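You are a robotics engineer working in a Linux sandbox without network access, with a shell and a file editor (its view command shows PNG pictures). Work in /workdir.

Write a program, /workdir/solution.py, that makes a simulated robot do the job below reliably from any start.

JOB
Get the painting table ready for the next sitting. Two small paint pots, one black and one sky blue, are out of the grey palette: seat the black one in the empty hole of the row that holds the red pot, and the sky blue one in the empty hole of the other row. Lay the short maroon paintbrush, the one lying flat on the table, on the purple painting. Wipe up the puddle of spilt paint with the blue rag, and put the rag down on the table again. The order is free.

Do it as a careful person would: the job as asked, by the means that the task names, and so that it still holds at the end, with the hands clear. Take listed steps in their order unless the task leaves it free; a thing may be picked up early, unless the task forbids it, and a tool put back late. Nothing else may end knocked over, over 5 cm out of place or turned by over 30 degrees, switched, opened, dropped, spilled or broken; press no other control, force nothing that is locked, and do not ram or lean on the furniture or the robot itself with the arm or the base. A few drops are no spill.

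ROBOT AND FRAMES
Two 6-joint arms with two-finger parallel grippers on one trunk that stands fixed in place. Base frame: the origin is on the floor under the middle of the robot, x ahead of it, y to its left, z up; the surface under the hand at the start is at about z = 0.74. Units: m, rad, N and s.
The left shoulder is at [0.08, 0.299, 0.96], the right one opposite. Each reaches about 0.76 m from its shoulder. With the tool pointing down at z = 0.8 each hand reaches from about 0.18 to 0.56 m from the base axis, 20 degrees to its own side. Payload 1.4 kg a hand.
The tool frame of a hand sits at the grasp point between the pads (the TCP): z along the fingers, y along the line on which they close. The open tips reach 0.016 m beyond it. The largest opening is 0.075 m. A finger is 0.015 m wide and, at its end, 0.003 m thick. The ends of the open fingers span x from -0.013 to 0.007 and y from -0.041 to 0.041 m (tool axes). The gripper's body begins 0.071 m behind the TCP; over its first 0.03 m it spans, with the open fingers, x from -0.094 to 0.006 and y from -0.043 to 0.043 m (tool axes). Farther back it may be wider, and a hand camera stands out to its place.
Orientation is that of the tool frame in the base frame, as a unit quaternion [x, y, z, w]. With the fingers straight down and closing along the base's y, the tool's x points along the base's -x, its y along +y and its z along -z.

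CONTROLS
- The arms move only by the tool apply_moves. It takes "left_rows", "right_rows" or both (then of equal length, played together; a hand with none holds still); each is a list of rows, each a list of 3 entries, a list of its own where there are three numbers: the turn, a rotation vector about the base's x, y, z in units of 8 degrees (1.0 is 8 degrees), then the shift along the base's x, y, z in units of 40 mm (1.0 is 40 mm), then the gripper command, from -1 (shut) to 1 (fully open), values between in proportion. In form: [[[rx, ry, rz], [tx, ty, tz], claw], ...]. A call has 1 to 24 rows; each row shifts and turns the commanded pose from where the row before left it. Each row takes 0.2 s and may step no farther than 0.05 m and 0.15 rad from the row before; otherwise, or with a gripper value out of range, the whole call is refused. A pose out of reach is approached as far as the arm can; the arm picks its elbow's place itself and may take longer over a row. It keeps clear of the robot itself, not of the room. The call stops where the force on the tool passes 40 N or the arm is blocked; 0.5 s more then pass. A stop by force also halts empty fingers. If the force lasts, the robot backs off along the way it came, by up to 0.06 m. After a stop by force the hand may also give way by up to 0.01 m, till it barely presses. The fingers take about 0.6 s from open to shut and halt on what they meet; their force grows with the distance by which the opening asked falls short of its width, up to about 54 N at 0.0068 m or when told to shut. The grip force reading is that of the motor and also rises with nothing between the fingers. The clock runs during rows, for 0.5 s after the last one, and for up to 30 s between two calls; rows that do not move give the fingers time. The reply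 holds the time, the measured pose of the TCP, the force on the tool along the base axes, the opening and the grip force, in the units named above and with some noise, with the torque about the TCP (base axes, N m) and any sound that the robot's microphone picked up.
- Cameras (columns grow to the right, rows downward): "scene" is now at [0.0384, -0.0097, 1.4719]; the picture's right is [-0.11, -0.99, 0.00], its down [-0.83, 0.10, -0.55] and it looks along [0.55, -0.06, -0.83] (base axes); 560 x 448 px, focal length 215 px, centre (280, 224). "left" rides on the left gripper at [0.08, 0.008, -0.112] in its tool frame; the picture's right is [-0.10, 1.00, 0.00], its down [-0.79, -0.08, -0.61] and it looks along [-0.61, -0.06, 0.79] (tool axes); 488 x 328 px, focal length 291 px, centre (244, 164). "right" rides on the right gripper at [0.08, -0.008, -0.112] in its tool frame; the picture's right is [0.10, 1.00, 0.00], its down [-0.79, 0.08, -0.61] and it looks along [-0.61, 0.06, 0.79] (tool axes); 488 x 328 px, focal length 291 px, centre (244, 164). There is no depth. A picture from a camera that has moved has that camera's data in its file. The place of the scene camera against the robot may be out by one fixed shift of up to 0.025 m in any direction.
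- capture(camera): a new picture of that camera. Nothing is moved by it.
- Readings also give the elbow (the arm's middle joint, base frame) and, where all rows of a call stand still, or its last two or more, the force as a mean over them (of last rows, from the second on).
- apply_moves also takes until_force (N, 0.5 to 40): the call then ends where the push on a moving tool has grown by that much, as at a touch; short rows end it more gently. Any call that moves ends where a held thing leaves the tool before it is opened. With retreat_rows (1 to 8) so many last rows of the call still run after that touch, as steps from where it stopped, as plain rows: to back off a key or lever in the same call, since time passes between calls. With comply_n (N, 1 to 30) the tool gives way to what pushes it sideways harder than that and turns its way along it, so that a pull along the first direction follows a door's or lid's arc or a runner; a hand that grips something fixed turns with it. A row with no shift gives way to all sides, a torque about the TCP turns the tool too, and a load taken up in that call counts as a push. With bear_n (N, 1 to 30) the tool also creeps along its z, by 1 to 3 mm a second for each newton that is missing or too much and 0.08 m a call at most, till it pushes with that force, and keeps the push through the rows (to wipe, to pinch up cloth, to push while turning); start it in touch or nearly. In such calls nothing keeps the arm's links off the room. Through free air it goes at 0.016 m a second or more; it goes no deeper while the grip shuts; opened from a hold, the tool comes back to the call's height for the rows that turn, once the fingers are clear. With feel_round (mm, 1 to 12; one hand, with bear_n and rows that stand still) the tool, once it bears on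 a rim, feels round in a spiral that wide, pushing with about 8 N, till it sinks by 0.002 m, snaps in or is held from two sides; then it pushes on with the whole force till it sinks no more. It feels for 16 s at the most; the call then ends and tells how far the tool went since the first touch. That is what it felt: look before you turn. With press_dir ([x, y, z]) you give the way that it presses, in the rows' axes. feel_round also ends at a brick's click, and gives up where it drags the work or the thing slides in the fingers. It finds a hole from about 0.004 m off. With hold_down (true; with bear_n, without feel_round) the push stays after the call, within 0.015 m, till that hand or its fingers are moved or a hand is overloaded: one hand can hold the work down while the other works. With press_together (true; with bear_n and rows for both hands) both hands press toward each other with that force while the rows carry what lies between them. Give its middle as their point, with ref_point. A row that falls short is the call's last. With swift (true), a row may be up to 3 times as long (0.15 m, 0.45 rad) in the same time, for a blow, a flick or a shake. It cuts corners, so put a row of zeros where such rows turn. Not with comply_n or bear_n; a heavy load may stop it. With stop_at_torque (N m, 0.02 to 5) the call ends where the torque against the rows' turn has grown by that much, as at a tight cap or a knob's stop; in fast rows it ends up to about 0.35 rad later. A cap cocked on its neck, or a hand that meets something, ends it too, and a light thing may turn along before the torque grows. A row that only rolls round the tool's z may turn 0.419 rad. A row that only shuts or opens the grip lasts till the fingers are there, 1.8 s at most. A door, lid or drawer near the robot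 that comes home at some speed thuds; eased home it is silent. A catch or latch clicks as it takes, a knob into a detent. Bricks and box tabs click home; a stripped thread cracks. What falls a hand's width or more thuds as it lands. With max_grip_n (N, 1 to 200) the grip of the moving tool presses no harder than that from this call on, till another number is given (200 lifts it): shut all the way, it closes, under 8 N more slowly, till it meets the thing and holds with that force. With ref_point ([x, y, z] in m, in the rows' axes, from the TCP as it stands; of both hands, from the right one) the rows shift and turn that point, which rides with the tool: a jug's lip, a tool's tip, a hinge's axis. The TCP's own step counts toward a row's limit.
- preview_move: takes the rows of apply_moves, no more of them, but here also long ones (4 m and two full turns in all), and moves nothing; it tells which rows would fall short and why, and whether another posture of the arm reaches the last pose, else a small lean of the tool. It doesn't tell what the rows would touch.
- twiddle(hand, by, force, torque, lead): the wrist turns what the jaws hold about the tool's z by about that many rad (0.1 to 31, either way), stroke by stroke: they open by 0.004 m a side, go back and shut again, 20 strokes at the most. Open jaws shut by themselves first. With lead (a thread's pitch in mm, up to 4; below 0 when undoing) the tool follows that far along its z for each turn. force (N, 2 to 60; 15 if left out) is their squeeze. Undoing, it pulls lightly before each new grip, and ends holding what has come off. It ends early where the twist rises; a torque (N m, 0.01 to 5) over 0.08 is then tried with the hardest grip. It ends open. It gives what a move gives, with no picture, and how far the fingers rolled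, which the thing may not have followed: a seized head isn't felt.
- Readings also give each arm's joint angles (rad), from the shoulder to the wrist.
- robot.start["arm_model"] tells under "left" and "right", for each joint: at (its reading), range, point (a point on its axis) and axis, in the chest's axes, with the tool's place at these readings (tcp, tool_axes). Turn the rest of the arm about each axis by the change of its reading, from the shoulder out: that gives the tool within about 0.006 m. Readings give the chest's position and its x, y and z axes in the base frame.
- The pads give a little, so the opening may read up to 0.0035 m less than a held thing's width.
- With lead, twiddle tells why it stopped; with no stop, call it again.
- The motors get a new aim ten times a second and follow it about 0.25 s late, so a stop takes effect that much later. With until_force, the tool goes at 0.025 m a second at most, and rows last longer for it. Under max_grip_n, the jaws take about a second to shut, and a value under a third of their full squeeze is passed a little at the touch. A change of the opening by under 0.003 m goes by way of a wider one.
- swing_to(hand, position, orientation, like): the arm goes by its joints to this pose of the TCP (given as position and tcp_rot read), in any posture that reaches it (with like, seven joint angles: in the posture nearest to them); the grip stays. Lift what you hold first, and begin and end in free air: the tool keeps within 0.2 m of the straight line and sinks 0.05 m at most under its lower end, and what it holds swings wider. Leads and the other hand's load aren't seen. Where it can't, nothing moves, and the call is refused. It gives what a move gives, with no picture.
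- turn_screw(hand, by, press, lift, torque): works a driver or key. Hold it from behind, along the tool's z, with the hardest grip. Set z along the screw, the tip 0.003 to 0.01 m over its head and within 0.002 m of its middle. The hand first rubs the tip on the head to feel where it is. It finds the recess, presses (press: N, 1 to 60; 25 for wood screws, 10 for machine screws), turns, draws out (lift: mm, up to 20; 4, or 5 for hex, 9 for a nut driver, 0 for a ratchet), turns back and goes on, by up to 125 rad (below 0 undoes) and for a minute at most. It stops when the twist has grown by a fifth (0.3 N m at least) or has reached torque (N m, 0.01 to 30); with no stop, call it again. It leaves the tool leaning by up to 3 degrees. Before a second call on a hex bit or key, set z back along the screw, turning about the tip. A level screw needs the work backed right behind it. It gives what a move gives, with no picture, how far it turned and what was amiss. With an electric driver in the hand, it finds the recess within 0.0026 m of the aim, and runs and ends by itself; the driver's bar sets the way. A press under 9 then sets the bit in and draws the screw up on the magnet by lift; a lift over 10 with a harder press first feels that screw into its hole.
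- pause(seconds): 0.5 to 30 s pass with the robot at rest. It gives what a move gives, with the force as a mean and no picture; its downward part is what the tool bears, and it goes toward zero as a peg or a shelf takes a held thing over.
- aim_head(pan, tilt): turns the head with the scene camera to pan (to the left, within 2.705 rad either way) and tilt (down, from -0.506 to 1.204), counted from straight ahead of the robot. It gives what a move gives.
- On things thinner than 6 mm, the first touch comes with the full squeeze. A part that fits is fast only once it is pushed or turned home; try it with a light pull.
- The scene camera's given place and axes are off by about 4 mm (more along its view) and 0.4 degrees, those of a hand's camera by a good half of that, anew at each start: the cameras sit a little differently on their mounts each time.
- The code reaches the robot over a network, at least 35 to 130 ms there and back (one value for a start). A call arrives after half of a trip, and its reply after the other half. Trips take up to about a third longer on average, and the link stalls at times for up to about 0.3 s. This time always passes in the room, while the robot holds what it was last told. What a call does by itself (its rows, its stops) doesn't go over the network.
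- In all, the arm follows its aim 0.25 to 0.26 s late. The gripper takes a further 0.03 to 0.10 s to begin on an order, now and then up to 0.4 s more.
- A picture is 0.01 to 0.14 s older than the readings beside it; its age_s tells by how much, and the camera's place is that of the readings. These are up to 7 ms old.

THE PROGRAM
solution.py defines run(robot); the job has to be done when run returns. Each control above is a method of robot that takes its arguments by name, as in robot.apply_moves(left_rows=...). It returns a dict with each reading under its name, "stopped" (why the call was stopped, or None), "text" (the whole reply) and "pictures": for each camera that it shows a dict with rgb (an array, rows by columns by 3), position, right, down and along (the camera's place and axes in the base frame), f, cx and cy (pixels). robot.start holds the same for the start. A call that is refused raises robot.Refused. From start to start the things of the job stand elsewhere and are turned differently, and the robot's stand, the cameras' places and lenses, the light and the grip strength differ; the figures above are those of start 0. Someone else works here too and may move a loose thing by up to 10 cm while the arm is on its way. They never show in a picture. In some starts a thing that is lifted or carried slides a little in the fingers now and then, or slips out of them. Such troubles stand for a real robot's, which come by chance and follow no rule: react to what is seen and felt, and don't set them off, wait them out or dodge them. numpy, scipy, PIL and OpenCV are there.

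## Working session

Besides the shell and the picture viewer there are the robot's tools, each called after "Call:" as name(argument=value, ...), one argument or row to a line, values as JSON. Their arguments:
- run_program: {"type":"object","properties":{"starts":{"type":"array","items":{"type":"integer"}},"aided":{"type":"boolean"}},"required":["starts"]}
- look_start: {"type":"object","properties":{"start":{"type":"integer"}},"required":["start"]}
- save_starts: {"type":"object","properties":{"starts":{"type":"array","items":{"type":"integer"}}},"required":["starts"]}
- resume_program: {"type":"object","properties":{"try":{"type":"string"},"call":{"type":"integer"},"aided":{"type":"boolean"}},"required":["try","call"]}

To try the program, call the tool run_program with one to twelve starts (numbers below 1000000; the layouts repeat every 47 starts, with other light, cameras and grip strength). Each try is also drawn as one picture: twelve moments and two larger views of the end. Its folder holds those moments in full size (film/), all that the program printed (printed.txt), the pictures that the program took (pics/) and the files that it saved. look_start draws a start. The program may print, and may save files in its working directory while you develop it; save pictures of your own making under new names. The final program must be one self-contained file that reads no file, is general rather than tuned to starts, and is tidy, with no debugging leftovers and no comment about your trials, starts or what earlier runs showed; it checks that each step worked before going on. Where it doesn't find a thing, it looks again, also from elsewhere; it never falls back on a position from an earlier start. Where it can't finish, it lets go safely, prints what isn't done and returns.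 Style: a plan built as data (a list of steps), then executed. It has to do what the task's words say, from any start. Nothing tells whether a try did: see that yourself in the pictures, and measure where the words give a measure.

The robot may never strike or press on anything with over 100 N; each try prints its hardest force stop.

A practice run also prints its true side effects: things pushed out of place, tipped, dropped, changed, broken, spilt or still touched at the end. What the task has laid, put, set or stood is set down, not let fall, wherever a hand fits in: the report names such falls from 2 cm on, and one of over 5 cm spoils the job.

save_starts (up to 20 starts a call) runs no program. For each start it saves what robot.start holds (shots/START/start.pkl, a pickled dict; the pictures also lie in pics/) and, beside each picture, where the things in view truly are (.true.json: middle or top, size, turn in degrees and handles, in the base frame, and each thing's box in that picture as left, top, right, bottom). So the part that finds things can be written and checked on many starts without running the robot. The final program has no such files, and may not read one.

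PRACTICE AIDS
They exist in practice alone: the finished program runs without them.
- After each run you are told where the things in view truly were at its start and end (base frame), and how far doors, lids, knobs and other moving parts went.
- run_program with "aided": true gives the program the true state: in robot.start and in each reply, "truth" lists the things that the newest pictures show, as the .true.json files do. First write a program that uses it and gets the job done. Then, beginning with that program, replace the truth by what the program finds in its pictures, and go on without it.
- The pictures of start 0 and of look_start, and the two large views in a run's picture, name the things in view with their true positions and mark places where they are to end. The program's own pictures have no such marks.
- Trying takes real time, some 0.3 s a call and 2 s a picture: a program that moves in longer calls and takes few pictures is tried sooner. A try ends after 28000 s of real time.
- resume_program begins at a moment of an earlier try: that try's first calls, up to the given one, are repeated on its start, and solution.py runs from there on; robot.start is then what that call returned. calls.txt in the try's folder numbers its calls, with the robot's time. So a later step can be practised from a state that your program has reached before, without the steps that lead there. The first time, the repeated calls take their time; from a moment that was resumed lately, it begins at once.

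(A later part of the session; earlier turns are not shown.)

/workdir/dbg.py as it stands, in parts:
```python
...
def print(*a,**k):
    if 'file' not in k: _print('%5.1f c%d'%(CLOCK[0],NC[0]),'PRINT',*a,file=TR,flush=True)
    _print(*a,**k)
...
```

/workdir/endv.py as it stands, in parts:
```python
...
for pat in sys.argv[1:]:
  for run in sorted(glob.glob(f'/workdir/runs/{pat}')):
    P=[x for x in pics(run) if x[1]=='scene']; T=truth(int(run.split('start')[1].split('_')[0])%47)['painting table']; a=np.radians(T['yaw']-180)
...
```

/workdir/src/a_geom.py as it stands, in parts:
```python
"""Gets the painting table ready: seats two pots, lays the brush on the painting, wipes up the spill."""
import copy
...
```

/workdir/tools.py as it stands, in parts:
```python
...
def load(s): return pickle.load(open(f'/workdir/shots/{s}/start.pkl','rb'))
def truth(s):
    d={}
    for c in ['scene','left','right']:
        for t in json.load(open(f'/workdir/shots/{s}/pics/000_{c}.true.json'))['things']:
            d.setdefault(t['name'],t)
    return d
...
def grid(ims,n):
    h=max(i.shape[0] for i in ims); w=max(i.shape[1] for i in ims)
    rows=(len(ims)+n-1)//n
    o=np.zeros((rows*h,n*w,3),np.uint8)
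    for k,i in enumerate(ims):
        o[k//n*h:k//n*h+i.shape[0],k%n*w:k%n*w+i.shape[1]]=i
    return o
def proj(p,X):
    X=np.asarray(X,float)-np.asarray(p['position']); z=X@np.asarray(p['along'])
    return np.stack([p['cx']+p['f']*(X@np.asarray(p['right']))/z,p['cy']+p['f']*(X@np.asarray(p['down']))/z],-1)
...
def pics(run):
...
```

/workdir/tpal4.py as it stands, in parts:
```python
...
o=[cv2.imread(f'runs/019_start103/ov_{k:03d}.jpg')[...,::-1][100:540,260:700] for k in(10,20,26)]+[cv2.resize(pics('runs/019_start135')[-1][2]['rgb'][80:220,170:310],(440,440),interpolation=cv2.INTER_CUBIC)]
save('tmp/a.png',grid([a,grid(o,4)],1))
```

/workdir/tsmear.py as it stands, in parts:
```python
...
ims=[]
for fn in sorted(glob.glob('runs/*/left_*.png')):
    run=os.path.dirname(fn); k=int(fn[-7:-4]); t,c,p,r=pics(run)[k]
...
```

```bash
cd /workdir && cat > endc.py <<'E'
# compact sheet: last scene top view and the last close look at the wiped place
from tools import *
import sys
ims=[]
for pat in sys.argv[1:]:
  for run in sorted(glob.glob(f'/workdir/runs/{pat}')):
    P=[x for x in pics(run) if x[1]=='scene']; T=truth(int(run.split('start')[1].split('_')[0])%47)['painting table']; a=np.radians(T['yaw']-180)
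    c=np.array(T['top'][:2])+np.array([[np.cos(a),-np.sin(a)],[np.sin(a),np.cos(a)]])@[-.04,-.1]
    x=P[-1]
    g=(np.arange(400)-200)*.0022; u,v=np.meshgrid(-g,-g[55:-55]); X=np.stack([c[0]+np.cos(a)*v-np.sin(a)*u,c[1]+np.sin(a)*v+np.cos(a)*u,.745+0*u],-1)
    uv=proj(x[2],X).astype(np.float32)-.5; im=np.ascontiguousarray(cv2.remap(x[2]['rgb'],uv[...,0],uv[...,1],cv2.INTER_CUBIC)[...,::-1]); cv2.putText(im,run.split('/')[-1],(4,20),0,.6,(0,255,0),2)
    f=sorted(glob.glob(run+'/left_*.png')); b=cv2.resize(cv2.imread(f[-1]),(290,290),interpolation=cv2.INTER_AREA) if f else np.zeros((290,290,3),np.uint8)
    ims.append(np.concatenate([im,b],1))
cv2.imwrite('tmp/a.png',grid(ims,2))
E
python endc.py '020*'; cat runs/020_start182/trace.txt | cut -c1-220 | tail -110
```

```text
 22.1 c10    camoff None
 22.1 c10  p1 palette [3.3 -2.6 -1.7][-4.4 16.0 7.9] 340 311
 22.1 c10 shift [-10.4 -12.2 12.4]
 32.8 c16 PLAN pot [501.0 65.0 753.5] [637.4 -60.2 765.5] 1.47 right h0.69 t0.77 l0.00 h-0.11 t0.77 l-0.00
 48.2 c20  p3 pot [504.6 58.5 741.8][0.6 3.4] 86 61 guess [501.0 65.0 753.5]
 51.0 c22 settle [495.6 51.1 764.9] err [0.8 -0.9 -2.0] lag [-2.2 -0.6 2.6]
 51.0 c23  p4 pot [506.7 63.5 742.7][1.1 3.7] 104 83 guess [504.6 58.5 741.8]
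 53.3 c25 settle [503.0 60.4 749.1] err [1.5 0.2 0.9] lag [-0.2 -2.3 3.0]
 53.3 c26  p5 pot [504.6 65.8 743.6][1.3 3.3] 102 78 guess [506.7 63.5 742.7]
 56.2 c27 grip right 0.000 -> 0.0371 20.4 [506.7 62.0 751.8]
 58.0 c30    held [3.9 0.0 7.9] [-42.2 1.8 -38.7] 67 63 tcp [502.8 58.9 786.5]
 61.2 c32    held [3.9 0.0 7.9] [-42.2 1.8 -38.7] 68 40 tcp [634.0 -58.3 802.3]
 61.2 c32  p7 palette [3.7 -2.7 -0.5][-6.9 0.5 8.6] 344 292
 67.0 c34 settle [641.2 -61.5 777.2] err [2.4 1.1 1.6] lag [-0.3 1.5 4.4]
 67.0 c35    held [4.1 0.0 8.1] [-43.5 1.8 -37.3] 68 52 tcp [643.6 -60.4 778.8]
 67.0 c35  p8 palette [3.6 -2.7 -0.6][-6.7 -0.2 8.5] 343 282
 70.8 c37 settle [641.6 -60.9 773.5] err [0.0 -0.3 -1.1] lag [2.1 1.6 6.5]
 70.8 c38    held [4.2 0.0 8.1] [-43.7 1.8 -37.0] 68 50 tcp [641.6 -61.2 772.4]
 70.8 c38  p9 palette [3.6 -2.6 -0.6][-6.4 -0.3 8.0] 324 274
 75.0 c40 touch [641.3 -60.8 769.3] err [0.2 -0.5 -1.0] lag [2.3 1.2 8.4] f 1.6
 75.0 c41    held [4.1 0.0 8.1] [-43.6 1.8 -37.2] 68 55 tcp [641.5 -61.3 768.3]
 75.0 c41  p10 palette [3.7 -2.6 -0.6][-5.9 -0.2 8.5] 299 241
 78.5 c42 grip right 0.045 -> 0.0452 0.0 [641.2 -61.8 766.1]
 81.9 c46  p11 palette [3.9 -2.7 -1.0][-5.5 -2.0 7.3] 302 253
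 81.9 c46  p11 pot [635.0 -60.0 757.7][-3.7 -0.3] 104 71 guess [637.4 -60.2 758.5]
 93.9 c52 PLAN pot [517.0 -107.0 753.5] [606.3 -88.5 765.5] 1.32 right h0.40 t0.56 l0.00 h-0.03 t0.56 l0.00
109.2 c56  p13 pot [517.8 -110.0 744.7][2.0 3.2] 97 73 guess [517.0 -107.0 753.5]
112.9 c59 settle [510.0 -113.3 769.3] err [1.8 -0.0 1.3] lag [-0.7 -0.9 1.4]
112.9 c60  p14 pot [521.5 -106.0 744.0][1.8 2.8] 104 91 guess [517.8 -110.0 744.7]
115.2 c62 settle [518.3 -107.3 751.3] err [1.6 -0.0 0.4] lag [0.0 -2.5 1.2]
115.2 c63  p15 pot [523.2 -102.2 743.8][1.1 2.4] 104 92 guess [521.5 -106.0 744.0]
118.1 c64 grip right 0.000 -> 0.0343 20.3 [520.3 -106.8 752.1]
119.9 c67    held [0.9 0.0 9.1] [-32.5 1.6 -47.2] 61 56 tcp [515.7 -108.3 783.1]
121.9 c69    held [0.8 0.0 8.8] [-32.6 1.6 -47.1] 61 39 tcp [603.4 -89.7 801.4]
121.9 c69  p17 palette [3.8 -2.6 -0.8][-5.4 -1.6 8.0] 255 216
127.3 c71 settle [607.1 -88.0 777.1] err [1.4 1.6 0.4] lag [-0.5 -0.3 2.7]
127.3 c72    held [0.8 0.0 8.8] [-32.6 1.6 -47.1] 61 35 tcp [608.5 -86.4 777.5]
127.3 c72  p18 palette [3.8 -2.7 -0.8][-5.5 -1.5 7.7] 192 166
130.8 c74 settle [607.2 -88.0 773.4] err [-0.9 -0.7 -1.6] lag [0.5 0.0 3.9]
130.8 c75    held [1.3 0.0 8.4] [-32.9 1.6 -46.9] 60 51 tcp [606.3 -88.7 771.8]
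130.8 c75  p19 palette [3.8 -2.7 -0.8][-5.6 0.1 7.1] 171 145
134.6 c77 touch [608.1 -89.6 769.3] err [-0.9 1.6 -2.3] lag [-0.0 1.2 5.1] f 0.9
134.6 c78    held [1.3 0.0 8.1] [-32.8 1.6 -46.9] 60 52 tcp [607.2 -88.0 767.0]
134.6 c78  p20 palette [3.8 -3.0 -0.9][-5.7 -0.1 6.9] 134 109
137.9 c79 grip right 0.045 -> 0.0447 0.0 [607.8 -88.7 767.0]
141.2 c83  p21 palette [3.9 -2.6 -0.8][-5.0 -1.8 7.1] 153 135
141.2 c83  p21 pot [605.3 -88.8 757.9][-2.6 -1.0] 104 68 guess [606.3 -88.5 758.5]
152.9 c88 laid? False [235.8 -314.0 744.5] h0.52 L200 0.45 [-148.6 -41.0]
152.9 c89 PLAN brush [235.8 -314.0 744.5] h0.52 L200 on [498.4 -418.0 744.0] h2.02 L349 ('right', np.float64(0.52), -0.25, 0.0, -0.03)
171.4 c93  p23 brush [234.3 -311.6 744.5] h0.55 L200 0.44 [263.9 -293.6 744.5] h0.55 L119
172.8 c95  p24 brush [234.5 -311.8 744.5] h0.55 L200 0.44 [266.0 -292.6 744.5] h0.55 L120
176.5 c99 touch [263.3 -294.3 754.9] err [0.7 0.2 5.9] lag [1.3 0.1 7.5] f 8.2
180.2 c101 grip right 0.000 -> 0.0061 22.3 [263.9 -293.3 760.7]
187.2 c105 settle [509.4 -386.1 766.9] err [3.0 0.4 3.9] lag [3.6 2.4 3.9]
192.0 c111 touch [509.4 -386.1 758.9] err [0.6 -0.2 3.8] lag [4.7 2.4 13.8] f 5.4
194.2 c113 grip right 0.022 -> 0.022 0.2 [513.7 -387.9 763.6]
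205.2 c120 laid? True [494.2 -433.8 744.5] h1.20 L200 0.45 [57.0 78.6]
205.2 c120 PLAN pinch left 0.91 [696.2 73.7 757.0] h-0.32 t0.85 l0.00
205.2 c120 PLAN wipe 0.40 h-0.33 t0.50 l0.00 1600 [558.1 129.1 744.5]
205.2 c120 PLAN wipe 1.22 h0.71 t0.80 l0.00 1600 [558.1 129.1 744.5]
220.6 c124 settle [696.2 73.7 777.0] err [-0.6 0.3 4.7] lag [3.1 2.3 16.2]
226.3 c131 touch [696.2 73.7 757.0] err [10.8 -3.0 23.7] lag [20.2 -6.6 36.2] f 3.2
232.3 c132 grip left 0.000 -> 0.0067 19.6 [706.7 72.1 780.5]
232.3 c132 PLAN wipe 0.40 h-0.33 t0.50 l0.00 1600 [558.1 129.1 744.5]
246.0 c141 touch [558.4 128.8 757.0] err [5.5 -1.3 13.7] lag [10.5 -5.4 22.7] f 7.1
278.4 c148 stroke 107 [518.9 89.4 765.0] err [2.2 2.1 7.7] w 0.0069 f 3.2
284.9 c152 PRINT wipe up the puddle and put the rag down: the left arm was stopped: it fell short
286.9 c154 STOPPED stopped in row 2 (left hand): the force on the tool passed its limit at 40 N (the readings are from after the stop); the commanded pose is now the measured one
286.9 c154 PRINT letting go: the left arm was stopped: stopped in row 2 (left hand): the force on the tool passed its limit at 40 N (the readings are from after the stop); the commanded pose is now the measured one
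288.3 c155 grip left 0.025 -> 0.0246 0.1 [702.7 70.7 785.8]
298.8 c162 laid? True [494.4 -433.0 744.5] h1.20 L200 0.45 [60.5 75.0]
298.8 c162 PLAN pinch left 1.29 [696.2 73.7 757.0] h-0.32 t0.85 l0.00
298.8 c162 PLAN wipe 0.40 h-0.33 t0.50 l0.00 1600 [558.1 129.1 744.5]
298.8 c162 PLAN wipe 1.22 h0.71 t0.80 l0.00 1600 [558.1 129.1 744.5]
315.0 c166 settle [696.2 73.7 777.0] err [-0.7 -1.0 2.3] lag [1.1 3.3 16.3]
319.8 c172 touch [696.2 73.7 757.0] err [8.5 -3.8 21.9] lag [14.4 -4.8 33.9] f 2.8
322.2 c173 grip left 0.000 -> 0.0067 34.1 [703.5 67.1 779.9]
322.2 c173 PLAN wipe 0.40 h-0.33 t0.50 l0.00 1600 [558.1 129.1 744.5]
336.6 c183 touch [558.4 128.8 757.0] err [4.5 -0.8 13.3] lag [10.3 -3.4 25.3] f 7.6
369.1 c190 stroke 107 [518.9 89.4 764.6] err [0.2 1.8 8.3] w 0.0065 f 2.5
375.3 c194 PRINT wipe up the puddle and put the rag down: the left arm was stopped: it fell short
377.1 c196 PRINT letting go: the left arm was stopped: it fell short
378.5 c197 grip left 0.025 -> 0.0246 0.2 [693.0 73.8 783.4]
379.6 c198 STOPPED stopped in row 2 (left hand): the force on the tool passed its limit at 40 N (the readings are from after the stop); the commanded pose is now the measured one
379.6 c198 PRINT letting go: the left arm was stopped: stopped in row 2 (left hand): the force on the tool passed its limit at 40 N (the readings are from after the stop); the commanded pose is now the measured one
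381.0 c199 grip left 0.037 -> 0.0365 0.1 [691.0 73.5 782.6]
383.1 c201 STOPPED stopped in row 1 (left hand): the force on the tool passed its limit at 40 N (the readings are from after the stop); the commanded pose is now the measured one
383.1 c201 PRINT letting go: the left arm was stopped: stopped in row 1 (left hand): the force on the tool passed its limit at 40 N (the readings are from after the stop); the commanded pose is now the measured one
392.0 c206 laid? True [494.2 -433.8 744.5] h1.20 L200 0.45 [60.0 75.6]
392.0 c206 PLAN pinch left 1.55 [708.8 113.8 757.0] h-0.30 t0.85 l0.00
392.0 c206 PLAN wipe 0.40 h-0.33 t0.50 l0.00 1600 [558.1 129.1 744.5]
392.0 c206 PLAN wipe 1.22 h0.71 t0.80 l0.00 1600 [558.1 129.1 744.5]
405.1 c210 settle [708.8 113.8 777.0] err [5.0 -2.9 4.6] lag [13.4 -1.6 27.7]
407.5 c213 touch [708.8 113.8 757.0] err [9.1 -2.9 24.9] lag [20.4 -4.6 37.0] f 2.0
410.1 c214 grip left 0.000 -> 0.0043 52.0 [716.9 111.4 782.0]
410.1 c214 PLAN wipe 0.40 h-0.33 t0.50 l0.00 1600 [558.1 129.1 744.5]
423.5 c223 touch [558.4 128.8 757.0] err [9.4 -0.6 16.8] lag [15.4 -0.3 28.8] f 4.1
456.0 c230 stroke 107 [518.9 89.4 768.1] err [5.6 0.1 17.7] w 0.0042 f 1.5
461.8 c233 settle [717.8 110.9 789.9] err [-0.1 0.0 -7.0] lag [6.8 -4.0 16.4]
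463.5 c235 touch [717.8 110.9 781.9] err [2.3 -0.5 1.1] lag [9.6 -4.6 22.5] f -2.1
465.7 c237 grip left 0.052 -> 0.0524 0.0 [715.4 113.0 784.3]
472.6 c242 grip left 0.004 -> 0.0044 0.1 [450.6 167.5 943.5]
472.6 c243  p29 paint left 0
480.2 c247 laid? True [494.2 -433.8 744.5] h1.20 L200 0.45 [60.0 75.6]
480.2 c247 laid? True [494.2 -433.8 744.5] h1.20 L200 0.45 [60.0 75.6]
480.2 c247 PRINT The painting table is ready.
```

View /workdir/tmp/a.png

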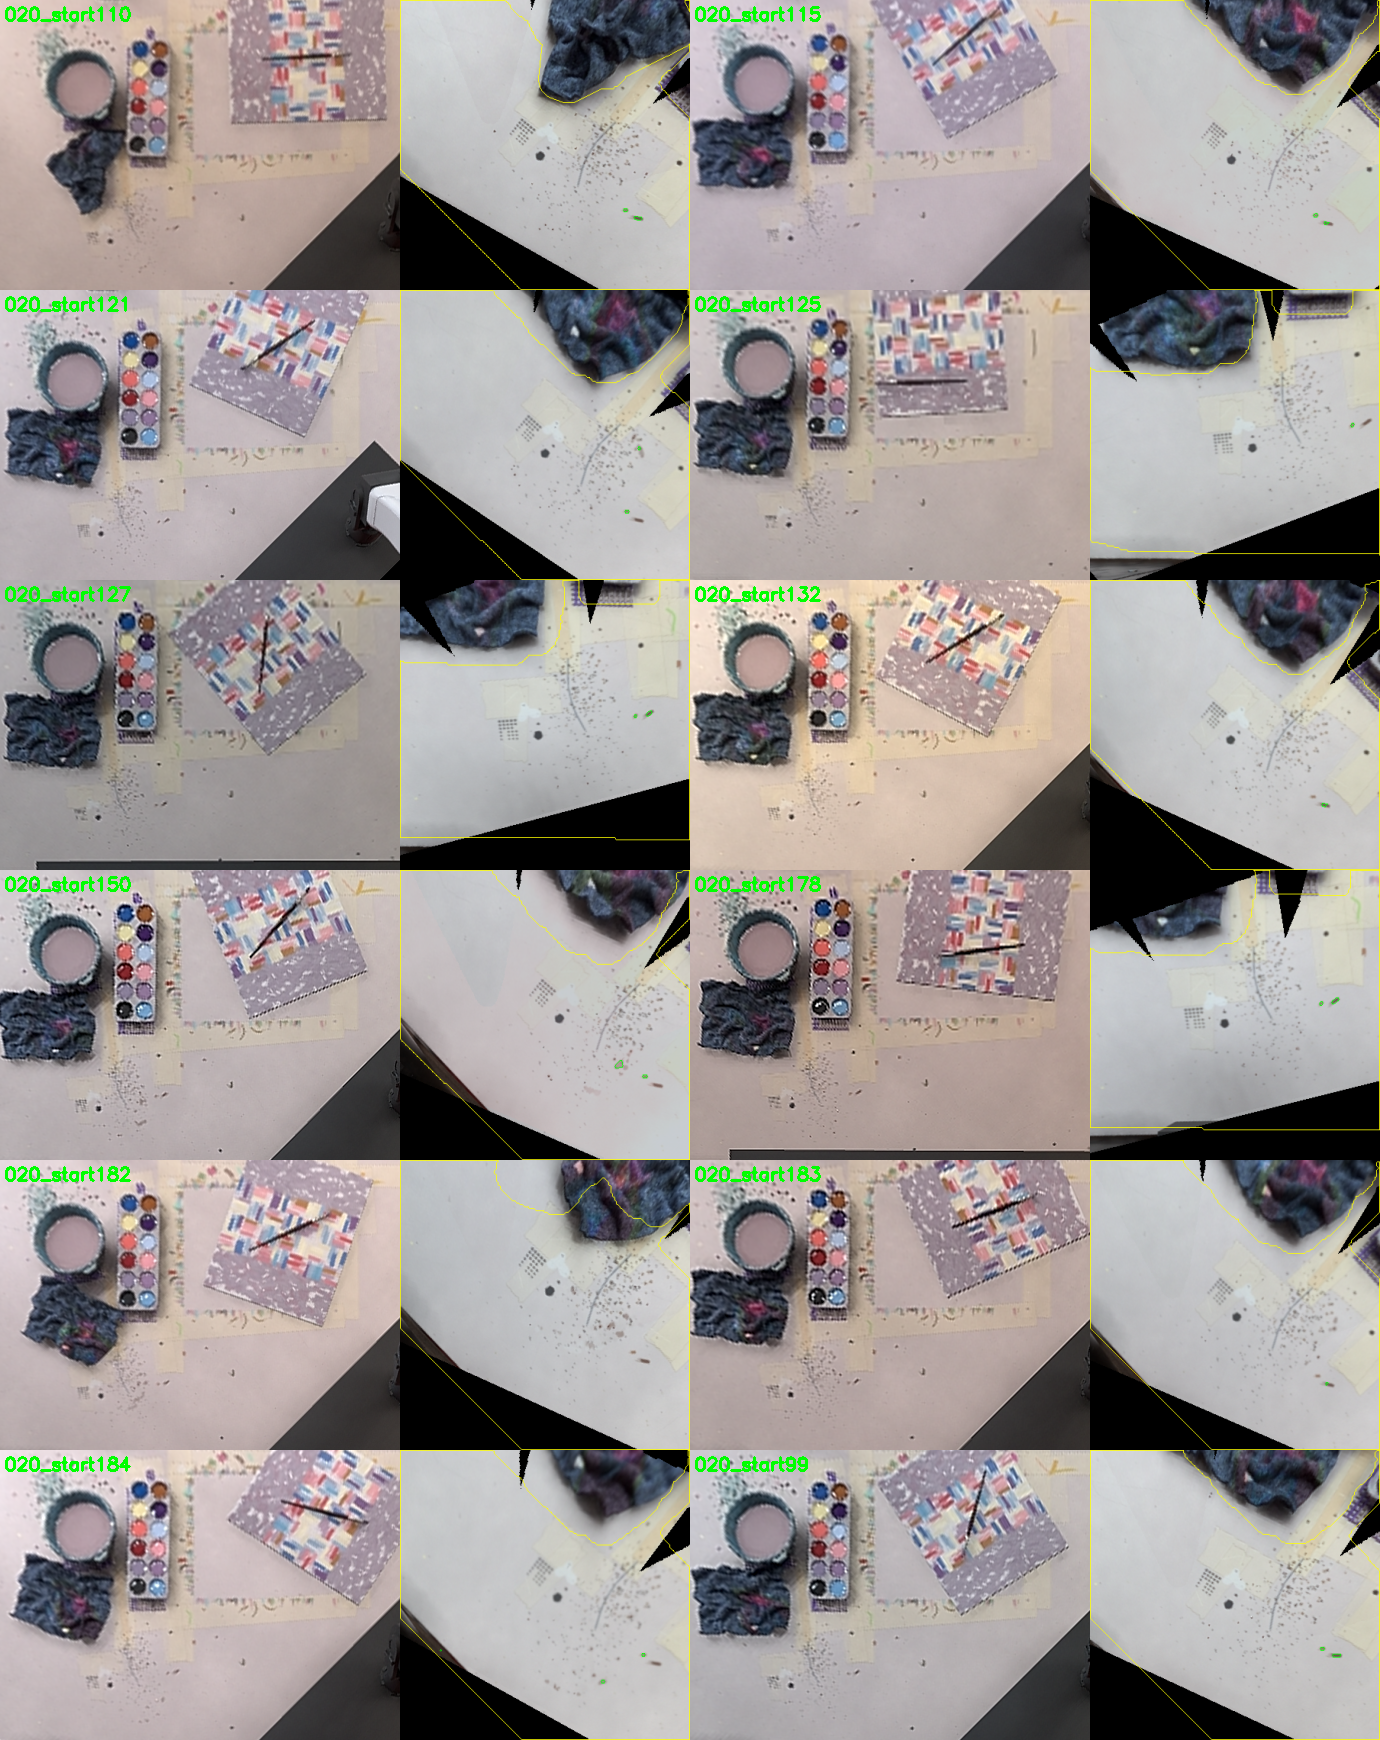

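```bash
cd /workdir && cat src/e_move.py src/f_plan.py src/z_run.py
```

```text
# ---------------------------------------------------------------- moving

FAST, CARRY, GENTLE = 0.048, 0.022, 0.008
LIFT = 0.033
PARKED = np.array([0.6, -0.8, 1.6, 0.77, 0.0, 0.0])


class Arm:
    """One arm: keeps track of its commanded pose (the aim) and turns paths into rows."""

    def __init__(self, robot, side, readings):
        self.robot, self.side, self.readings = robot, side, readings
        self.chain = Chain(robot.start["arm_model"][side], np.array(robot.start["chest position"]))
        self.aim = self.pose
        self.claw = 1.0
        self.parked = False
        self.taken_from = None
        self.camera_axes, self.camera_places = None, []
        self.misread = np.zeros(3)

    @property
    def pose(self):
        return tool_pose(self.readings, self.side)

    @property
    def position(self):
        return self.pose[0]

    @property
    def opening(self):
        return self.readings[f"{self.side}_gripper_width"]

    @property
    def support(self):
        """The upward force on the tool."""
        return self.readings[f"{self.side}_ft_force"][2]

    @property
    def slack(self):
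        """How far friction can leave the tool from its aim; beyond that the arm presses on something."""
        return 0.004 + 0.028 * length(flat(self.position - self.chain.base))

    def look(self):
        """A view from the hand's camera, placed by how it sees the fingers, with what the gripper covers hidden."""
        view, (position, axes) = View(self.robot.capture(camera=self.side)["pictures"][self.side]), self.pose
        if self.camera_axes is None:
            self.camera_axes = axes.T @ view.axes
        view.axes = axes @ self.camera_axes
        offset = camera_offset(view, position, axes, self.opening) if self.opening > 0.05 else None
        if offset is not None:
            self.camera_places.append((view.origin - position) @ axes + offset)
        if self.camera_places:
            view.origin = position + axes @ np.median(self.camera_places, axis=0)
        hide_gripper(view, position, axes, self.opening)
        view.balance()
        return view

    def rows(self, poses):
        return {f"{self.side}_rows": [
            [(turn_between(a[1], b[1]) / math.radians(8)).tolist(), ((b[0] - a[0]) / 0.04).tolist(), self.claw]
            for a, b in zip([self.aim] + poses, poses)]}

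    def gets_to(self, position, axes):
        """Whether the robot itself finds the pose in reach, also a little nearer to its own body."""
        over = self.chain.joints(self.chain.above(position), axes)
        turned = np.r_[over[0], PARKED[1:]]
        way = [self.chain.pose(joints) for joints in np.r_[np.linspace(self.chain.joints(*self.aim), turned, 3)[1:],
                                                           np.linspace(turned, over, 6)[1:]]]
        descent = [(position + [-0.008, 0, height], axes) for height in (0.06, 0.03, -0.004)]
        short = re.search(r"fall short: row ([\d, ]+)", self.robot.preview_move(**self.rows(way + descent))["text"])
        return short is None or int(short[1].split(",")[-1]) <= len(way)

    def play(self, poses, **options):
        """Moves through the poses, one row each."""
        self.parked = False
        for first in range(0, len(poses), 24):
            chunk = poses[first:first + 24]
            self.readings.update(self.robot.apply_moves(**self.rows(chunk), **options))
            self.aim = chunk[-1]
            if self.readings["stopped"] or length(self.aim[0] - self.position) > 0.06:
                self.aim = self.pose
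                if "left the tool" in (self.readings["stopped"] or ""):
                    self.taken_from = None
                raise Trouble(f"the {self.side} arm was stopped: {self.readings['stopped'] or 'it fell short'}")

    def follow(self, pose_at, speed):
        """Moves along a path, starting and ending gently, at most so many metres a row."""
        for count in itertools.count(1):
            shares = np.linspace(0, 1, count + 1)
            poses = [pose_at(share) for share in 0.5 * shares + 0.25 * (1 - np.cos(math.pi * shares))]
            if all(length(b[0] - a[0]) < speed and length(turn_between(a[1], b[1])) < min(0.145, 6 * speed)
                   for a, b in zip(poses, poses[1:])):
                return self.play(poses[1:])

    def swing(self, joints):
        start = self.chain.joints(*self.aim)
        self.follow(lambda share: self.chain.pose(start + share * (joints - start)), FAST)

    def glide(self, position, speed=CARRY):
        start, axes = self.aim
        self.follow(lambda share: (start + share * (position - start), axes), speed)

    def carry(self, position, axes, speed=CARRY):
        ends = self.aim, (position, axes)
        self.follow(self.chain.open_path(*ends) or self.chain.level_path(*ends), speed)

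    def stroke(self, corners, speed=0.018):
        """Moves at an even speed from corner to corner."""
        start, axes = self.aim
        legs = [np.linspace(a, b, math.ceil(length(b - a) / speed) + 1)[1:] for a, b in zip([start, *corners], corners)]
        self.play([(position, axes) for position in np.concatenate(legs)])

    def settle(self, position, tolerance=0.0012, rounds=4):
        """Corrects the aim till the readings are at the position; friction leaves the least error from above."""
        for gain in (1.0, 0.8, 0.8, 0.8)[:rounds]:
            error = position - self.position
            if length(flat(error)) < tolerance and abs(error[2]) < 1.5 * tolerance:
                break
            lead = self.aim[0] - self.position - (1 - gain) * error
            self.glide(position + lead.clip(-self.slack, self.slack), 2 * GENTLE)

    def touch_down(self, position, past=0.015):
        """Comes down in small steps toward and at most so far past a position, till the hand stops following."""
        heights, free = [self.position[2]], np.clip(self.support, 0, 6)
        while self.position[2] > position[2] - past:
            self.glide(self.aim[0] + 0.5 * flat(position - self.position).clip(-0.002, 0.002) - 0.003 * UP, GENTLE)
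            heights.append(self.position[2])
            stalled = len(heights) > 2 and heights[-3] - heights[-1] < 0.0018
            lead = min(heights[-1], position[2] + 0.005) - self.aim[0][2]
            if lead > (0.65 * self.slack if stalled else self.slack + 0.004) or self.support > free + 10:
                break

    def ease(self):
        """Takes most of the pressure off what the hand has come down on."""
        self.glide(flat(self.aim[0]) + max(self.position[2] - 0.3 * self.slack, self.aim[0][2]) * UP, 2 * GENTLE)

    def rise(self, distance):
        """Lifts the hand from where it has got to."""
        height = self.position[2] + distance
        self.glide(flat(self.aim[0]) + height * UP)
        if self.position[2] < height - 0.005:
            self.glide(self.aim[0] + (height - self.position[2]) * UP)

    def set_fingers(self, opening):
        self.claw = float(np.clip(2 * opening / MAX_OPENING - 1, -1, 1))

    def grip(self, opening, force=200):
        self.set_fingers(opening)
        self.play([self.aim] * 3, max_grip_n=force)

    def close_on(self, name, least, most, force):
        """Shuts the fingers, and checks that what they hold is between so many metres wide."""
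        self.taken_from = self.position, self.aim[1]
        self.grip(0, force)
        if not least < self.opening < most:
            self.taken_from = None
            raise Trouble(f"the fingers missed {name}")

    def release(self, opening):
        """Opens the fingers and lifts them clear."""
        self.taken_from = None
        self.grip(opening)
        self.rise(0.03)

    def set_down(self, position, axes):
        """Carries what the hand holds to a place, low over the table, and lowers it till it bears."""
        self.rise(max(position[2] + LIFT - self.position[2], 0))
        self.carry(position + (LIFT + 0.3 * self.slack) * UP, axes)
        self.settle(position + 0.008 * UP, 0.003, 1)
        self.touch_down(position)
        self.ease()

    def let_go(self):
        """Puts back whatever is still in the hand, and backs away."""
        place, self.taken_from = self.taken_from, None
        if place is not None and self.opening > 0.0015:
            self.set_down(*place)
        if not self.parked:
            self.release(max(self.opening + 0.012, 0.025))

    def leave_park(self, position, axes):
        """Turns toward a place while folded up, then comes down over it."""
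        over = self.chain.joints(self.chain.above(position), axes)
        self.swing(np.r_[over[0], PARKED[1:]])
        self.swing(over)
        self.glide(position, FAST * 0.7)

    def park(self):
        """Folds the arm up and turns it aside, out of the scene camera's sight."""
        if not self.parked:
            if self.position[2] < TABLE_Z + 0.13:
                self.glide(self.chain.above(self.aim[0]), FAST * 0.7)
            self.swing(np.r_[self.chain.joints(*self.aim)[0], PARKED[1:]])
            self.swing(PARKED * [1 if self.side == "left" else -1, 1, 1, 1, 1, 1])
            self.parked = True


# ---------------------------------------------------------------- choosing grasps

RIM_IN_HAND = np.array([0.001, 0.0, 0.008])
BRUSH_IN_HAND = np.array([0.001, 0.0, 0.011])
POT_OPENING, BRUSH_OPENING, RAG_OPENING = 0.058, 0.032, 0.052
PINCH_HEIGHT = 0.017
AWKWARD = 2.4


def finger_room(position, axes, opening, obstacles):
    """The least level distance between the ends of the fingers and the obstacle points."""
    ends = np.array([(x, side * (opening / 2 + 0.002), z) for side in (-1, 1) for x, z in ((0.006, 0.016), (-0.004, 0.007))])
    gaps = flat(position + ends @ axes.T)[:, None] - flat(obstacles)
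    return np.linalg.norm(gaps, axis=-1).min(initial=1.0)


def cheapest(options):
    return min(options, key=lambda option: option[0], default=None)


def cheapest_confirmed(options, confirmed):
    """The cheapest option that passes a test, of which only so many are made; failing that, the cheapest of all."""
    ranked = sorted(options, key=lambda option: option[0])
    return next((option for option in ranked[:80] if confirmed(*option[1:])), cheapest(ranked))


def tightness(chain, position, axes):
    """A cost for working near the limits of the arm; infinite beyond them."""
    if not chain.can_work_at(position, axes, 0.08):
        return math.inf
    return 0.5 * (not chain.can_work_at(position, axes, 0.17)) + 0.15 * (not chain.can_work_at(position, axes, 0.28))


def pot_grasps(chain, rim, tilt, opening, obstacles):
    """The costs and the axes of the hand for the ways to hold a pot's rim at that place."""
    for skew in np.arange(-1.6, 1.61, 0.1):
        axes = tool_axes(heading_of(rim - chain.base) + skew, tilt)
        position = rim - axes @ RIM_IN_HAND
        cost = tightness(chain, position, axes) + 0.3 * abs(skew) + 0.8 * abs(tilt)
        if cost < math.inf:
            yield cost + 80 * max(0.012 - finger_room(position, axes, opening, obstacles), 0), axes


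def plan_pot_move(arms, rim, obstacles, goal, goal_obstacles):
    """The cost, the arm, and its axes for picking a pot up and for setting it down at the goal; or None."""
    plans = []
    for arm, tilt in itertools.product(arms, np.arange(-9, 13) * 0.07):
        place = cheapest(pot_grasps(arm.chain, goal, tilt, 2 * POT_RIM, goal_obstacles))
        if place:
            plans += [(cost + place[0], arm, axes, place[1])
                      for cost, axes in pot_grasps(arm.chain, rim, tilt, POT_OPENING, obstacles)]

    def confirmed(arm, axes, goal_axes):
        start, end = ((point - hand @ RIM_IN_HAND + LIFT * UP, hand) for point, hand in ((rim, axes), (goal, goal_axes)))
        return arm.chain.open_path(start, end) and arm.gets_to(rim - axes @ RIM_IN_HAND, axes)

    return cheapest_confirmed(plans, confirmed)


@dataclass
class BrushGrasp:
    """How the hand holds the brush: its heading along it, its tilt and lean, and how far ahead the middle is."""
    arm: Arm
    heading: float
    tilt: float
    lean: float
    ahead: float

    def pose(self, middle, heading, lean):
        axes = tool_axes(heading, self.tilt, lean)
        return middle - self.ahead * towards(heading) - axes @ BRUSH_IN_HAND, axes


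def plan_laying(grasp, painting, start):
    """The cost and the hand's pose, reached from a start, that lay the brush well inside the painting's edges; or None."""
    grid = np.array([(x, y, 0) for x in np.arange(-0.16, 0.161, 0.01) for y in np.arange(-0.13, 0.131, 0.01)])
    middles = at_height(painting.middle, PAINTING_TOP + BRUSH_THICKNESS / 2) + grid @ about("z", painting.heading).T
    chain, options = grasp.arm.chain, []
    for heading in painting.heading + np.arange(24) * math.pi / 12:
        half = towards(heading) * BRUSH_LENGTH / 2
        margins = np.minimum(painting.margin(middles + half), painting.margin(middles - half))
        margins = np.minimum(margins + 0.01, painting.margin(middles))
        costs = 12 * np.maximum(0.07 - margins, 0) + 60 * np.maximum(0.025 - margins, 0) + 3 * np.linalg.norm(grid, axis=1)
        for lean in (0.0, 0.3, -0.3, 0.55, -0.55, 0.72, -0.72):
            positions, axes = grasp.pose(middles, heading, lean)
            allowed = chain.reaches(positions, axes, 0.1) & (painting.margin(middles) > 0.01)
            if allowed.any():
                best = np.argmin(np.where(allowed, costs, np.inf))
                turning = abs(wrapped(heading - grasp.heading))
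                options.append((costs[best] + 0.8 * abs(lean) + 0.05 * turning, positions[best], axes))
    ranked = sorted(options, key=lambda option: option[0])[:12]
    return next((option for option in ranked if chain.open_path(start, (option[1] + LIFT * UP, option[2]))), None)


def plan_brush_move(arms, brush, obstacles, painting):
    """The grasp from which the brush can be laid best, or None."""
    grasps = []
    for arm, flip, tilt, lean, ahead in itertools.product(arms, (0, math.pi), (0.0, 0.25, 0.5, 0.7, -0.25, -0.5),
                                                          (0.0, 0.25, -0.25), (0.0, 0.03, 0.055, -0.03, -0.055)):
        grasp = BrushGrasp(arm, brush.heading + flip, tilt, lean, ahead)
        position, axes = grasp.pose(brush.middle, grasp.heading, lean)
        cost = tightness(arm.chain, position, axes) + 0.6 * abs(tilt) + 2 * abs(lean) + 10 * abs(ahead)
        if cost < math.inf:
            grasps.append((cost + 80 * max(0.012 - finger_room(position, axes, BRUSH_OPENING, obstacles), 0), grasp))
    plans = []
    for cost, grasp in sorted(grasps, key=lambda option: option[0]):
        if len(plans) >= 12 and cost >= cheapest(plans)[0]:
            break
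        position, axes = grasp.pose(brush.middle, grasp.heading, grasp.lean)
        if laying := plan_laying(grasp, painting, (position + LIFT * UP, axes)):
            plans.append((cost + laying[0], grasp))
    best = cheapest_confirmed(plans, lambda grasp: grasp.arm.gets_to(*grasp.pose(brush.middle, grasp.heading, grasp.lean)))


def spiral_over(spill):
    """A path that widens from the middle of the spill's main part; each turn meets what the one before pushed out."""
    some = spill[::len(spill) // 200 + 1]
    close = np.linalg.norm(some[:, None] - some, axis=-1) < 0.08
    part = some[close[np.argmax(close.sum(axis=1))]]
    radius = np.clip(0.85 * np.linalg.norm(part - part.mean(axis=0), axis=1).max(), 0.03, 0.06)
    radii = np.minimum(np.arange(0, radius + 0.011, 0.01 / 16), radius)
    return at_height(part.mean(axis=0), PINCH_HEIGHT) + radii[:, None] * np.resize(circle(16), (len(radii), 3))


def plan_wiping(chain, spill):
    """The cost, the hand's axes and its path, which is drawn in toward its middle where the arm falls short."""
    path = spiral_over(spill)
    outward = unit(flat(path[0] - chain.base))
    options = [(math.inf, None, None)]
    for tilt, shift in itertools.product(np.arange(-4, 9) * 0.1, (0.0, 0.025, -0.025, 0.05, -0.05)):
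        axes = tool_axes(heading_of(outward), tilt)
        choices = np.linspace(path, np.broadcast_to(path[0] + shift * outward, path.shape), 12)
        allowed = chain.reaches(choices, axes, 0.08) & chain.reaches(choices + LIFT * UP, axes, 0.08)
        if allowed[-1].all():
            reached = choices[allowed.argmax(axis=0), np.arange(len(path))]
            options.append((0.8 * abs(tilt) + 12 * np.linalg.norm(reached - path, axis=1).max(), axes, reached))
    return cheapest(options)


def plan_look(chain, point):
    """The hand's pose from which its camera sees a wide piece of the table round a point, most nearly from above."""
    for tilt in np.arange(-4, 7) * 0.1:
        axes = tool_axes(heading_of(point - chain.base), tilt)
        position = point - axes @ (HAND_CAMERA + 0.36 * np.array([-0.5, 0, 0.87]))
        if chain.reaches(position, axes, 0.1):
            return position, axes
    raise Trouble("the hand finds no place to look from")


def plan_pinch(arm, top, rag):
    """The cost and the hand's pose for pinching the rag as far inside its edges as the arm reaches with ease."""
    depths = ndimage.distance_transform_edt(rag) * top.step
    spots = at_height((0, 0), PINCH_HEIGHT) + flat(top.points[depths > 0.016])
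    if not len(spots):
        return math.inf, None, None
    heading, options = heading_of(spots.mean(axis=0) - arm.chain.base), []
    costs = 25 * np.maximum(0.05 - depths[depths > 0.016], 0) + 3 * np.linalg.norm(spots - spots.mean(axis=0), axis=1)
    for tilt, spare in itertools.product(np.arange(-3, 10) * 0.095, (0.2, 0.08)):
        axes = tool_axes(heading, tilt)
        allowed = arm.chain.reaches(spots, axes, spare) & arm.chain.reaches(spots + 0.05 * UP, axes, spare)
        totals = np.where(allowed, costs + 0.8 * abs(tilt) - 2 * spare, np.inf)
        options.append((totals.min(), spots[np.argmin(totals)], axes))
    return cheapest(options)


# ---------------------------------------------------------------- the plan

@dataclass
class Step:
    name: str
    do: object
    is_done: object
    arguments: tuple = ()
    tries: int = 6


PLAN = [
    Step("match the cameras on the palette", match_cameras, lambda job: job.cameras_matched, tries=2),
    Step("mark the puddle's outline", mark_puddle, lambda job: job.puddle is not None, tries=1),
    Step("seat the black pot in the red pot's row", seat_pot, pot_is_seated, (BLACK, RED_ROW)),
    Step("seat the sky blue pot in the other row", seat_pot, pot_is_seated, (SKY_BLUE, OTHER_ROW)),
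    Step("lay the brush on the painting", lay_brush, brush_is_laid),
    Step("wipe up the puddle and put the rag down", wipe_puddle, puddle_is_gone, tries=5),
]


def guarded(job, name, action):
    """Runs an action; where it goes wrong, says so and frees the hands. Returns its result, or None."""
    try:
        return action()
    except (Trouble, job.robot.Refused) as trouble:
        print(f"{name}: {trouble}")
    for arm in job.arms:
        for _ in range(3):
            try:
                arm.let_go()
                break
            except (Trouble, job.robot.Refused) as trouble:
                print(f"letting go: {trouble}")
    return None


def run(robot):
    job = Job(robot)
    tries = {step.name: step.tries for step in PLAN}

    def open_steps():
        return (step for step in PLAN if not guarded(job, step.name, lambda: step.is_done(job, *step.arguments)))

    while step := next((step for step in open_steps() if tries[step.name]), None):
        tries[step.name] -= 1
        guarded(job, step.name, lambda: step.do(job, *step.arguments))
        if not all(arm.parked for arm in job.arms):
            job.latest = None
    undone = [step.name for step in open_steps()]
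    for arm in job.arms:
        guarded(job, "clear the hands", arm.park)
    print("Not done: " + "; ".join(undone) if undone else "The painting table is ready.")
```

```bash
cd /workdir && cat src/a_geom.py | sed -n 60,174p; python - <<'E'
import pickle
L=pickle.load(open('runs/020_start182/log.pkl','rb'))
print(type(L),len(L)); 
print(L[150] if not isinstance(L[150],dict) else L[150].keys())
E
```

```text
def wrapped(angle):
    return (angle + math.pi) % (2 * math.pi) - math.pi


def towards(heading):
    return np.array([math.cos(heading), math.sin(heading), 0.0])


def flat(vector):
    return np.asarray(vector) * [1.0, 1.0, 0.0]


def at_height(point, height):
    return np.array([point[0], point[1], TABLE_Z + height])


def length(vector):
    return float(np.linalg.norm(vector))


def unit(vectors):
    return vectors / (np.linalg.norm(vectors, axis=-1, keepdims=True) + 1e-12)


def circle(count):
    angles = np.arange(count) * 2 * math.pi / count
    return np.stack([np.cos(angles), np.sin(angles), np.zeros(count)], axis=1)


def tool_axes(heading, tilt=0.0, lean=0.0):
    """Fingers down, tilted forward along the heading and leaning to its left."""
    return about("z", heading) @ about("x", lean) @ about("y", math.pi - tilt)


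class Chain:
    """Kinematics of one arm. Joints: heading, shoulder, elbow, wrist pitch, wrist swing, roll."""

    LOW = np.array([-2.5, -1.4, 0.35, -1.2, -1.4, -1.95])
    HIGH = np.array([2.5, 1.95, 2.7, 1.74, 1.4, 1.95])

    def __init__(self, model, chest):
        points, axes = np.array(model["point"]) + chest, np.array(model["axis"])
        centre = points[5] + axes[5] * ((points[4] - points[5]) @ axes[5])
        self.base = np.array([points[0, 0], points[0, 1], points[1, 2]])
        self.offset = length(flat(points[1] - points[0]))
        self.upper, self.fore = length(points[3] - points[1]), length(points[4] - points[3])
        self.neck = length(centre - points[4])
        self.hand = np.array(model["tool_axes"]) @ (np.array(model["tcp"]) + chest - centre)

    def links(self, joints):
        """Shoulder, elbow, wrist, wrist centre and TCP, and the tool's axes."""
        out, slopes = towards(joints[0]), np.cumsum(joints[1:4])
        points = [self.base + self.offset * out]
        for size, slope in zip((self.upper, self.fore, self.neck), slopes):
            points.append(points[-1] + size * (math.sin(slope) * out + math.cos(slope) * UP))
        axes = about("z", joints[0]) @ about("y", slopes[2]) @ about("x", joints[4]) @ about("z", joints[5])
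        return points + [points[-1] + axes @ self.hand], axes

    def pose(self, joints):
        points, axes = self.links(joints)
        return points[-1], axes

    def joints(self, positions, axes):
        """Joint angles for the tool at one or many positions; the elbow is straight where they are too far."""
        x, y, z = np.moveaxis(positions - axes @ self.hand - self.base, -1, 0)
        heading = np.arctan2(y, x)
        c, s = np.cos(heading), np.sin(heading)
        slope = np.arctan2(c * axes[0, 2] + s * axes[1, 2], axes[2, 2]) % (2 * math.pi)
        across = [c * axes[1, k] - s * axes[0, k] for k in range(3)]
        swing, roll = -np.arcsin(np.clip(across[2], -1, 1)), np.arctan2(across[0], across[1])
        out, up = np.hypot(x, y) - self.offset - self.neck * np.sin(slope), z - self.neck * np.cos(slope)
        bend = (out ** 2 + up ** 2 - self.upper ** 2 - self.fore ** 2) / (2 * self.upper * self.fore)
        elbow = np.arccos(np.clip(bend, -1, 1))
        shoulder = np.arctan2(out, up) - np.arctan2(self.fore * np.sin(elbow), self.upper + self.fore * np.cos(elbow))
        return np.stack([heading, shoulder, elbow, slope - shoulder - elbow, swing, roll], axis=-1)

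    def reaches(self, positions, axes, spare=0.0):
        """Whether the joints allow the pose, with some rad to spare, and the hand is clear of plate and table."""
        joints = self.joints(positions, axes)
        body = np.asarray(positions)[..., None, :] + HAND_BODY @ axes.T
        by_plate = (np.where([False, True, False], abs(body), body) < PLATE_HIGH + 0.008 + 0.12 * spare).all(axis=-1)
        touching = by_plate | (body[..., 2] < TABLE_Z + 0.014 + 0.1 * min(spare, 0.1))
        return ((joints > self.LOW + spare) & (joints < self.HIGH - spare)).all(axis=-1) & ~touching.any(axis=-1)

    def above(self, position):
        """A place well over a position; it is drawn in a little where the arm would be stretched."""
        out = flat(position - self.base)
        return at_height(position - unit(out) * 0.35 * max(length(out) - 0.42, 0), 0.15)

    def can_work_at(self, position, axes, spare):
        return self.reaches(np.array([position, position + 0.04 * UP, self.above(position)]), axes, spare).all()

    def level_path(self, start, end, haste=1.0):
        """The poses between two, on an arc about the arm's base.

        The hand turns so many times as fast as it travels: at the start, or at the end where that is below zero.
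        """
        def numbers(position, axes):
            heading, lean, tilt = Rotation.from_matrix(axes @ about("y", -math.pi)).as_euler("ZXY")
            out = flat(position - self.base)
            return np.array([length(out), heading_of(out), position[2], wrapped(heading - heading_of(out)), -tilt, lean])

        def pose_at(share):
            turned = min(haste * share, 1) if haste > 0 else max(1 + haste * (1 - share), 0)
            radius, bearing, z, heading, tilt, lean = first + np.repeat([share, turned], 3) * (last - first)
            return flat(self.base) + radius * towards(bearing) + z * UP, tool_axes(bearing + heading, tilt, lean)

        first, last = numbers(*start), numbers(*end)
        return pose_at

    def open_path(self, start, end):
        """A level path that is in reach all the way, or None."""
        paths = (self.level_path(start, end, haste) for haste in (1, 1.7, -1.7, 3, -3))
        return next((path for path in paths if all(self.reaches(*path(share), 0.03) for share in np.arange(1, 14) / 14)), None)
<class 'list'> 244
('move', {'stopped': 'stopped in row 2 (left hand): the force on the tool passed its limit at 40 N (the readings are from after the stop); the commanded pose is now the measured one', 'text': "clock: 286.9\nleft_position: [0.7076, 0.0692, 0.7968]\nleft_tcp_rot: [0.145, 0.889, -0.074, 0.427]\nleft_ft_force: [1.5, -1.0, -0.7]\nleft_torque: [-0.02, -0.06, -0.04]\nleft_gripper_width: 0.0068\nleft_finger_force: 18.7\nleft_joint angles: [0.344, 1.351, 0.0, 0.604, 0.29, 1.581, 0.017]\nleft_elbow: [0.3202, 0.2041, 1.0189]\nright_position: [0.2654, -0.4432, 1.2736]\nright_tcp_rot: [0.212, 0.675, -0.211, 0.674]\nright_ft_force: [0.2, -0.8, 0.6]\nright_torque: [-0.02, 0.01, -0.02]\nright_gripper_width: 0.0221\nright_finger_force: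 0.1\nright_joint angles: [-0.613, -0.808, 0.0, 1.848, 0.532, 1.566, 0.0]\nright_elbow: [-0.0796, -0.2006, 1.1408]\nleft joints allow a turn about the tool's z of: [2.094, -1.92]\nchest position: [-0.0001, 0.0, 0.9599]\nchest axes: [[1.0, 0.0, 0.0], [0.0, 1.0, 0.0], [0.0, 0.0, 1.0]]\nhead pan, tilt: [0.0, 0.998]\nstops so far: 1, the hardest at 40 N\nstopped in row 2 (left hand): the force on the tool passed its limit at 40 N (the readings are from after the stop); the commanded pose is now the measured one", 'clock': 286.9, 'left_position': [0.7076, 0.0692, 0.7968], 'left_tcp_rot': [0.145, 0.889, -0.074, 0.427], 'left_ft_force': [1.5, -1.0, -0.7], 'left_torque': [-0.02, -0.06, -0.04], 'left_gripper_width': 0.0068, 'left_finger_force': 18.7, 'left_joint angles': [0.344, 1.351, 0.0, 0.604, 0.29, 1.581, 0.017], 'left_elbow': [0.3202, 0.2041, 1.0189], 'right_position': [0.2654, -0.4432, 1.2736], 'right_tcp_rot': [0.212, 0.675, -0.211, 0.674], 'right_ft_force': [0.2, -0.8, 0.6], 'right_torque': [-0.02, 0.01, -0.02], 'right_gripper_width': 0.0221, 'right_finger_force': 0.1, 'right_joint angles': [-0.613, -0.808, 0.0, 1.848, 0.532, 1.566, 0.0], 'right_elbow': [-0.0796, -0.2006, 1.1408], "left joints allow a turn about the tool's z of": [2.094, -1.92], 'chest position': [-0.0001, 0.0, 0.9599], 'chest axes': [[1.0, 0.0, 0.0], [0.0, 1.0, 0.0], [0.0, 0.0, 1.0]], 'head pan, tilt': [0.0, 0.998], 'stops so far': '1, the hardest at 40 N', 'stopped in row 2 (left hand)': 'the force on the tool passed its limit at 40 N (the readings are from after the stop); the commanded pose is now the measured one', 'pictures': {}})
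```

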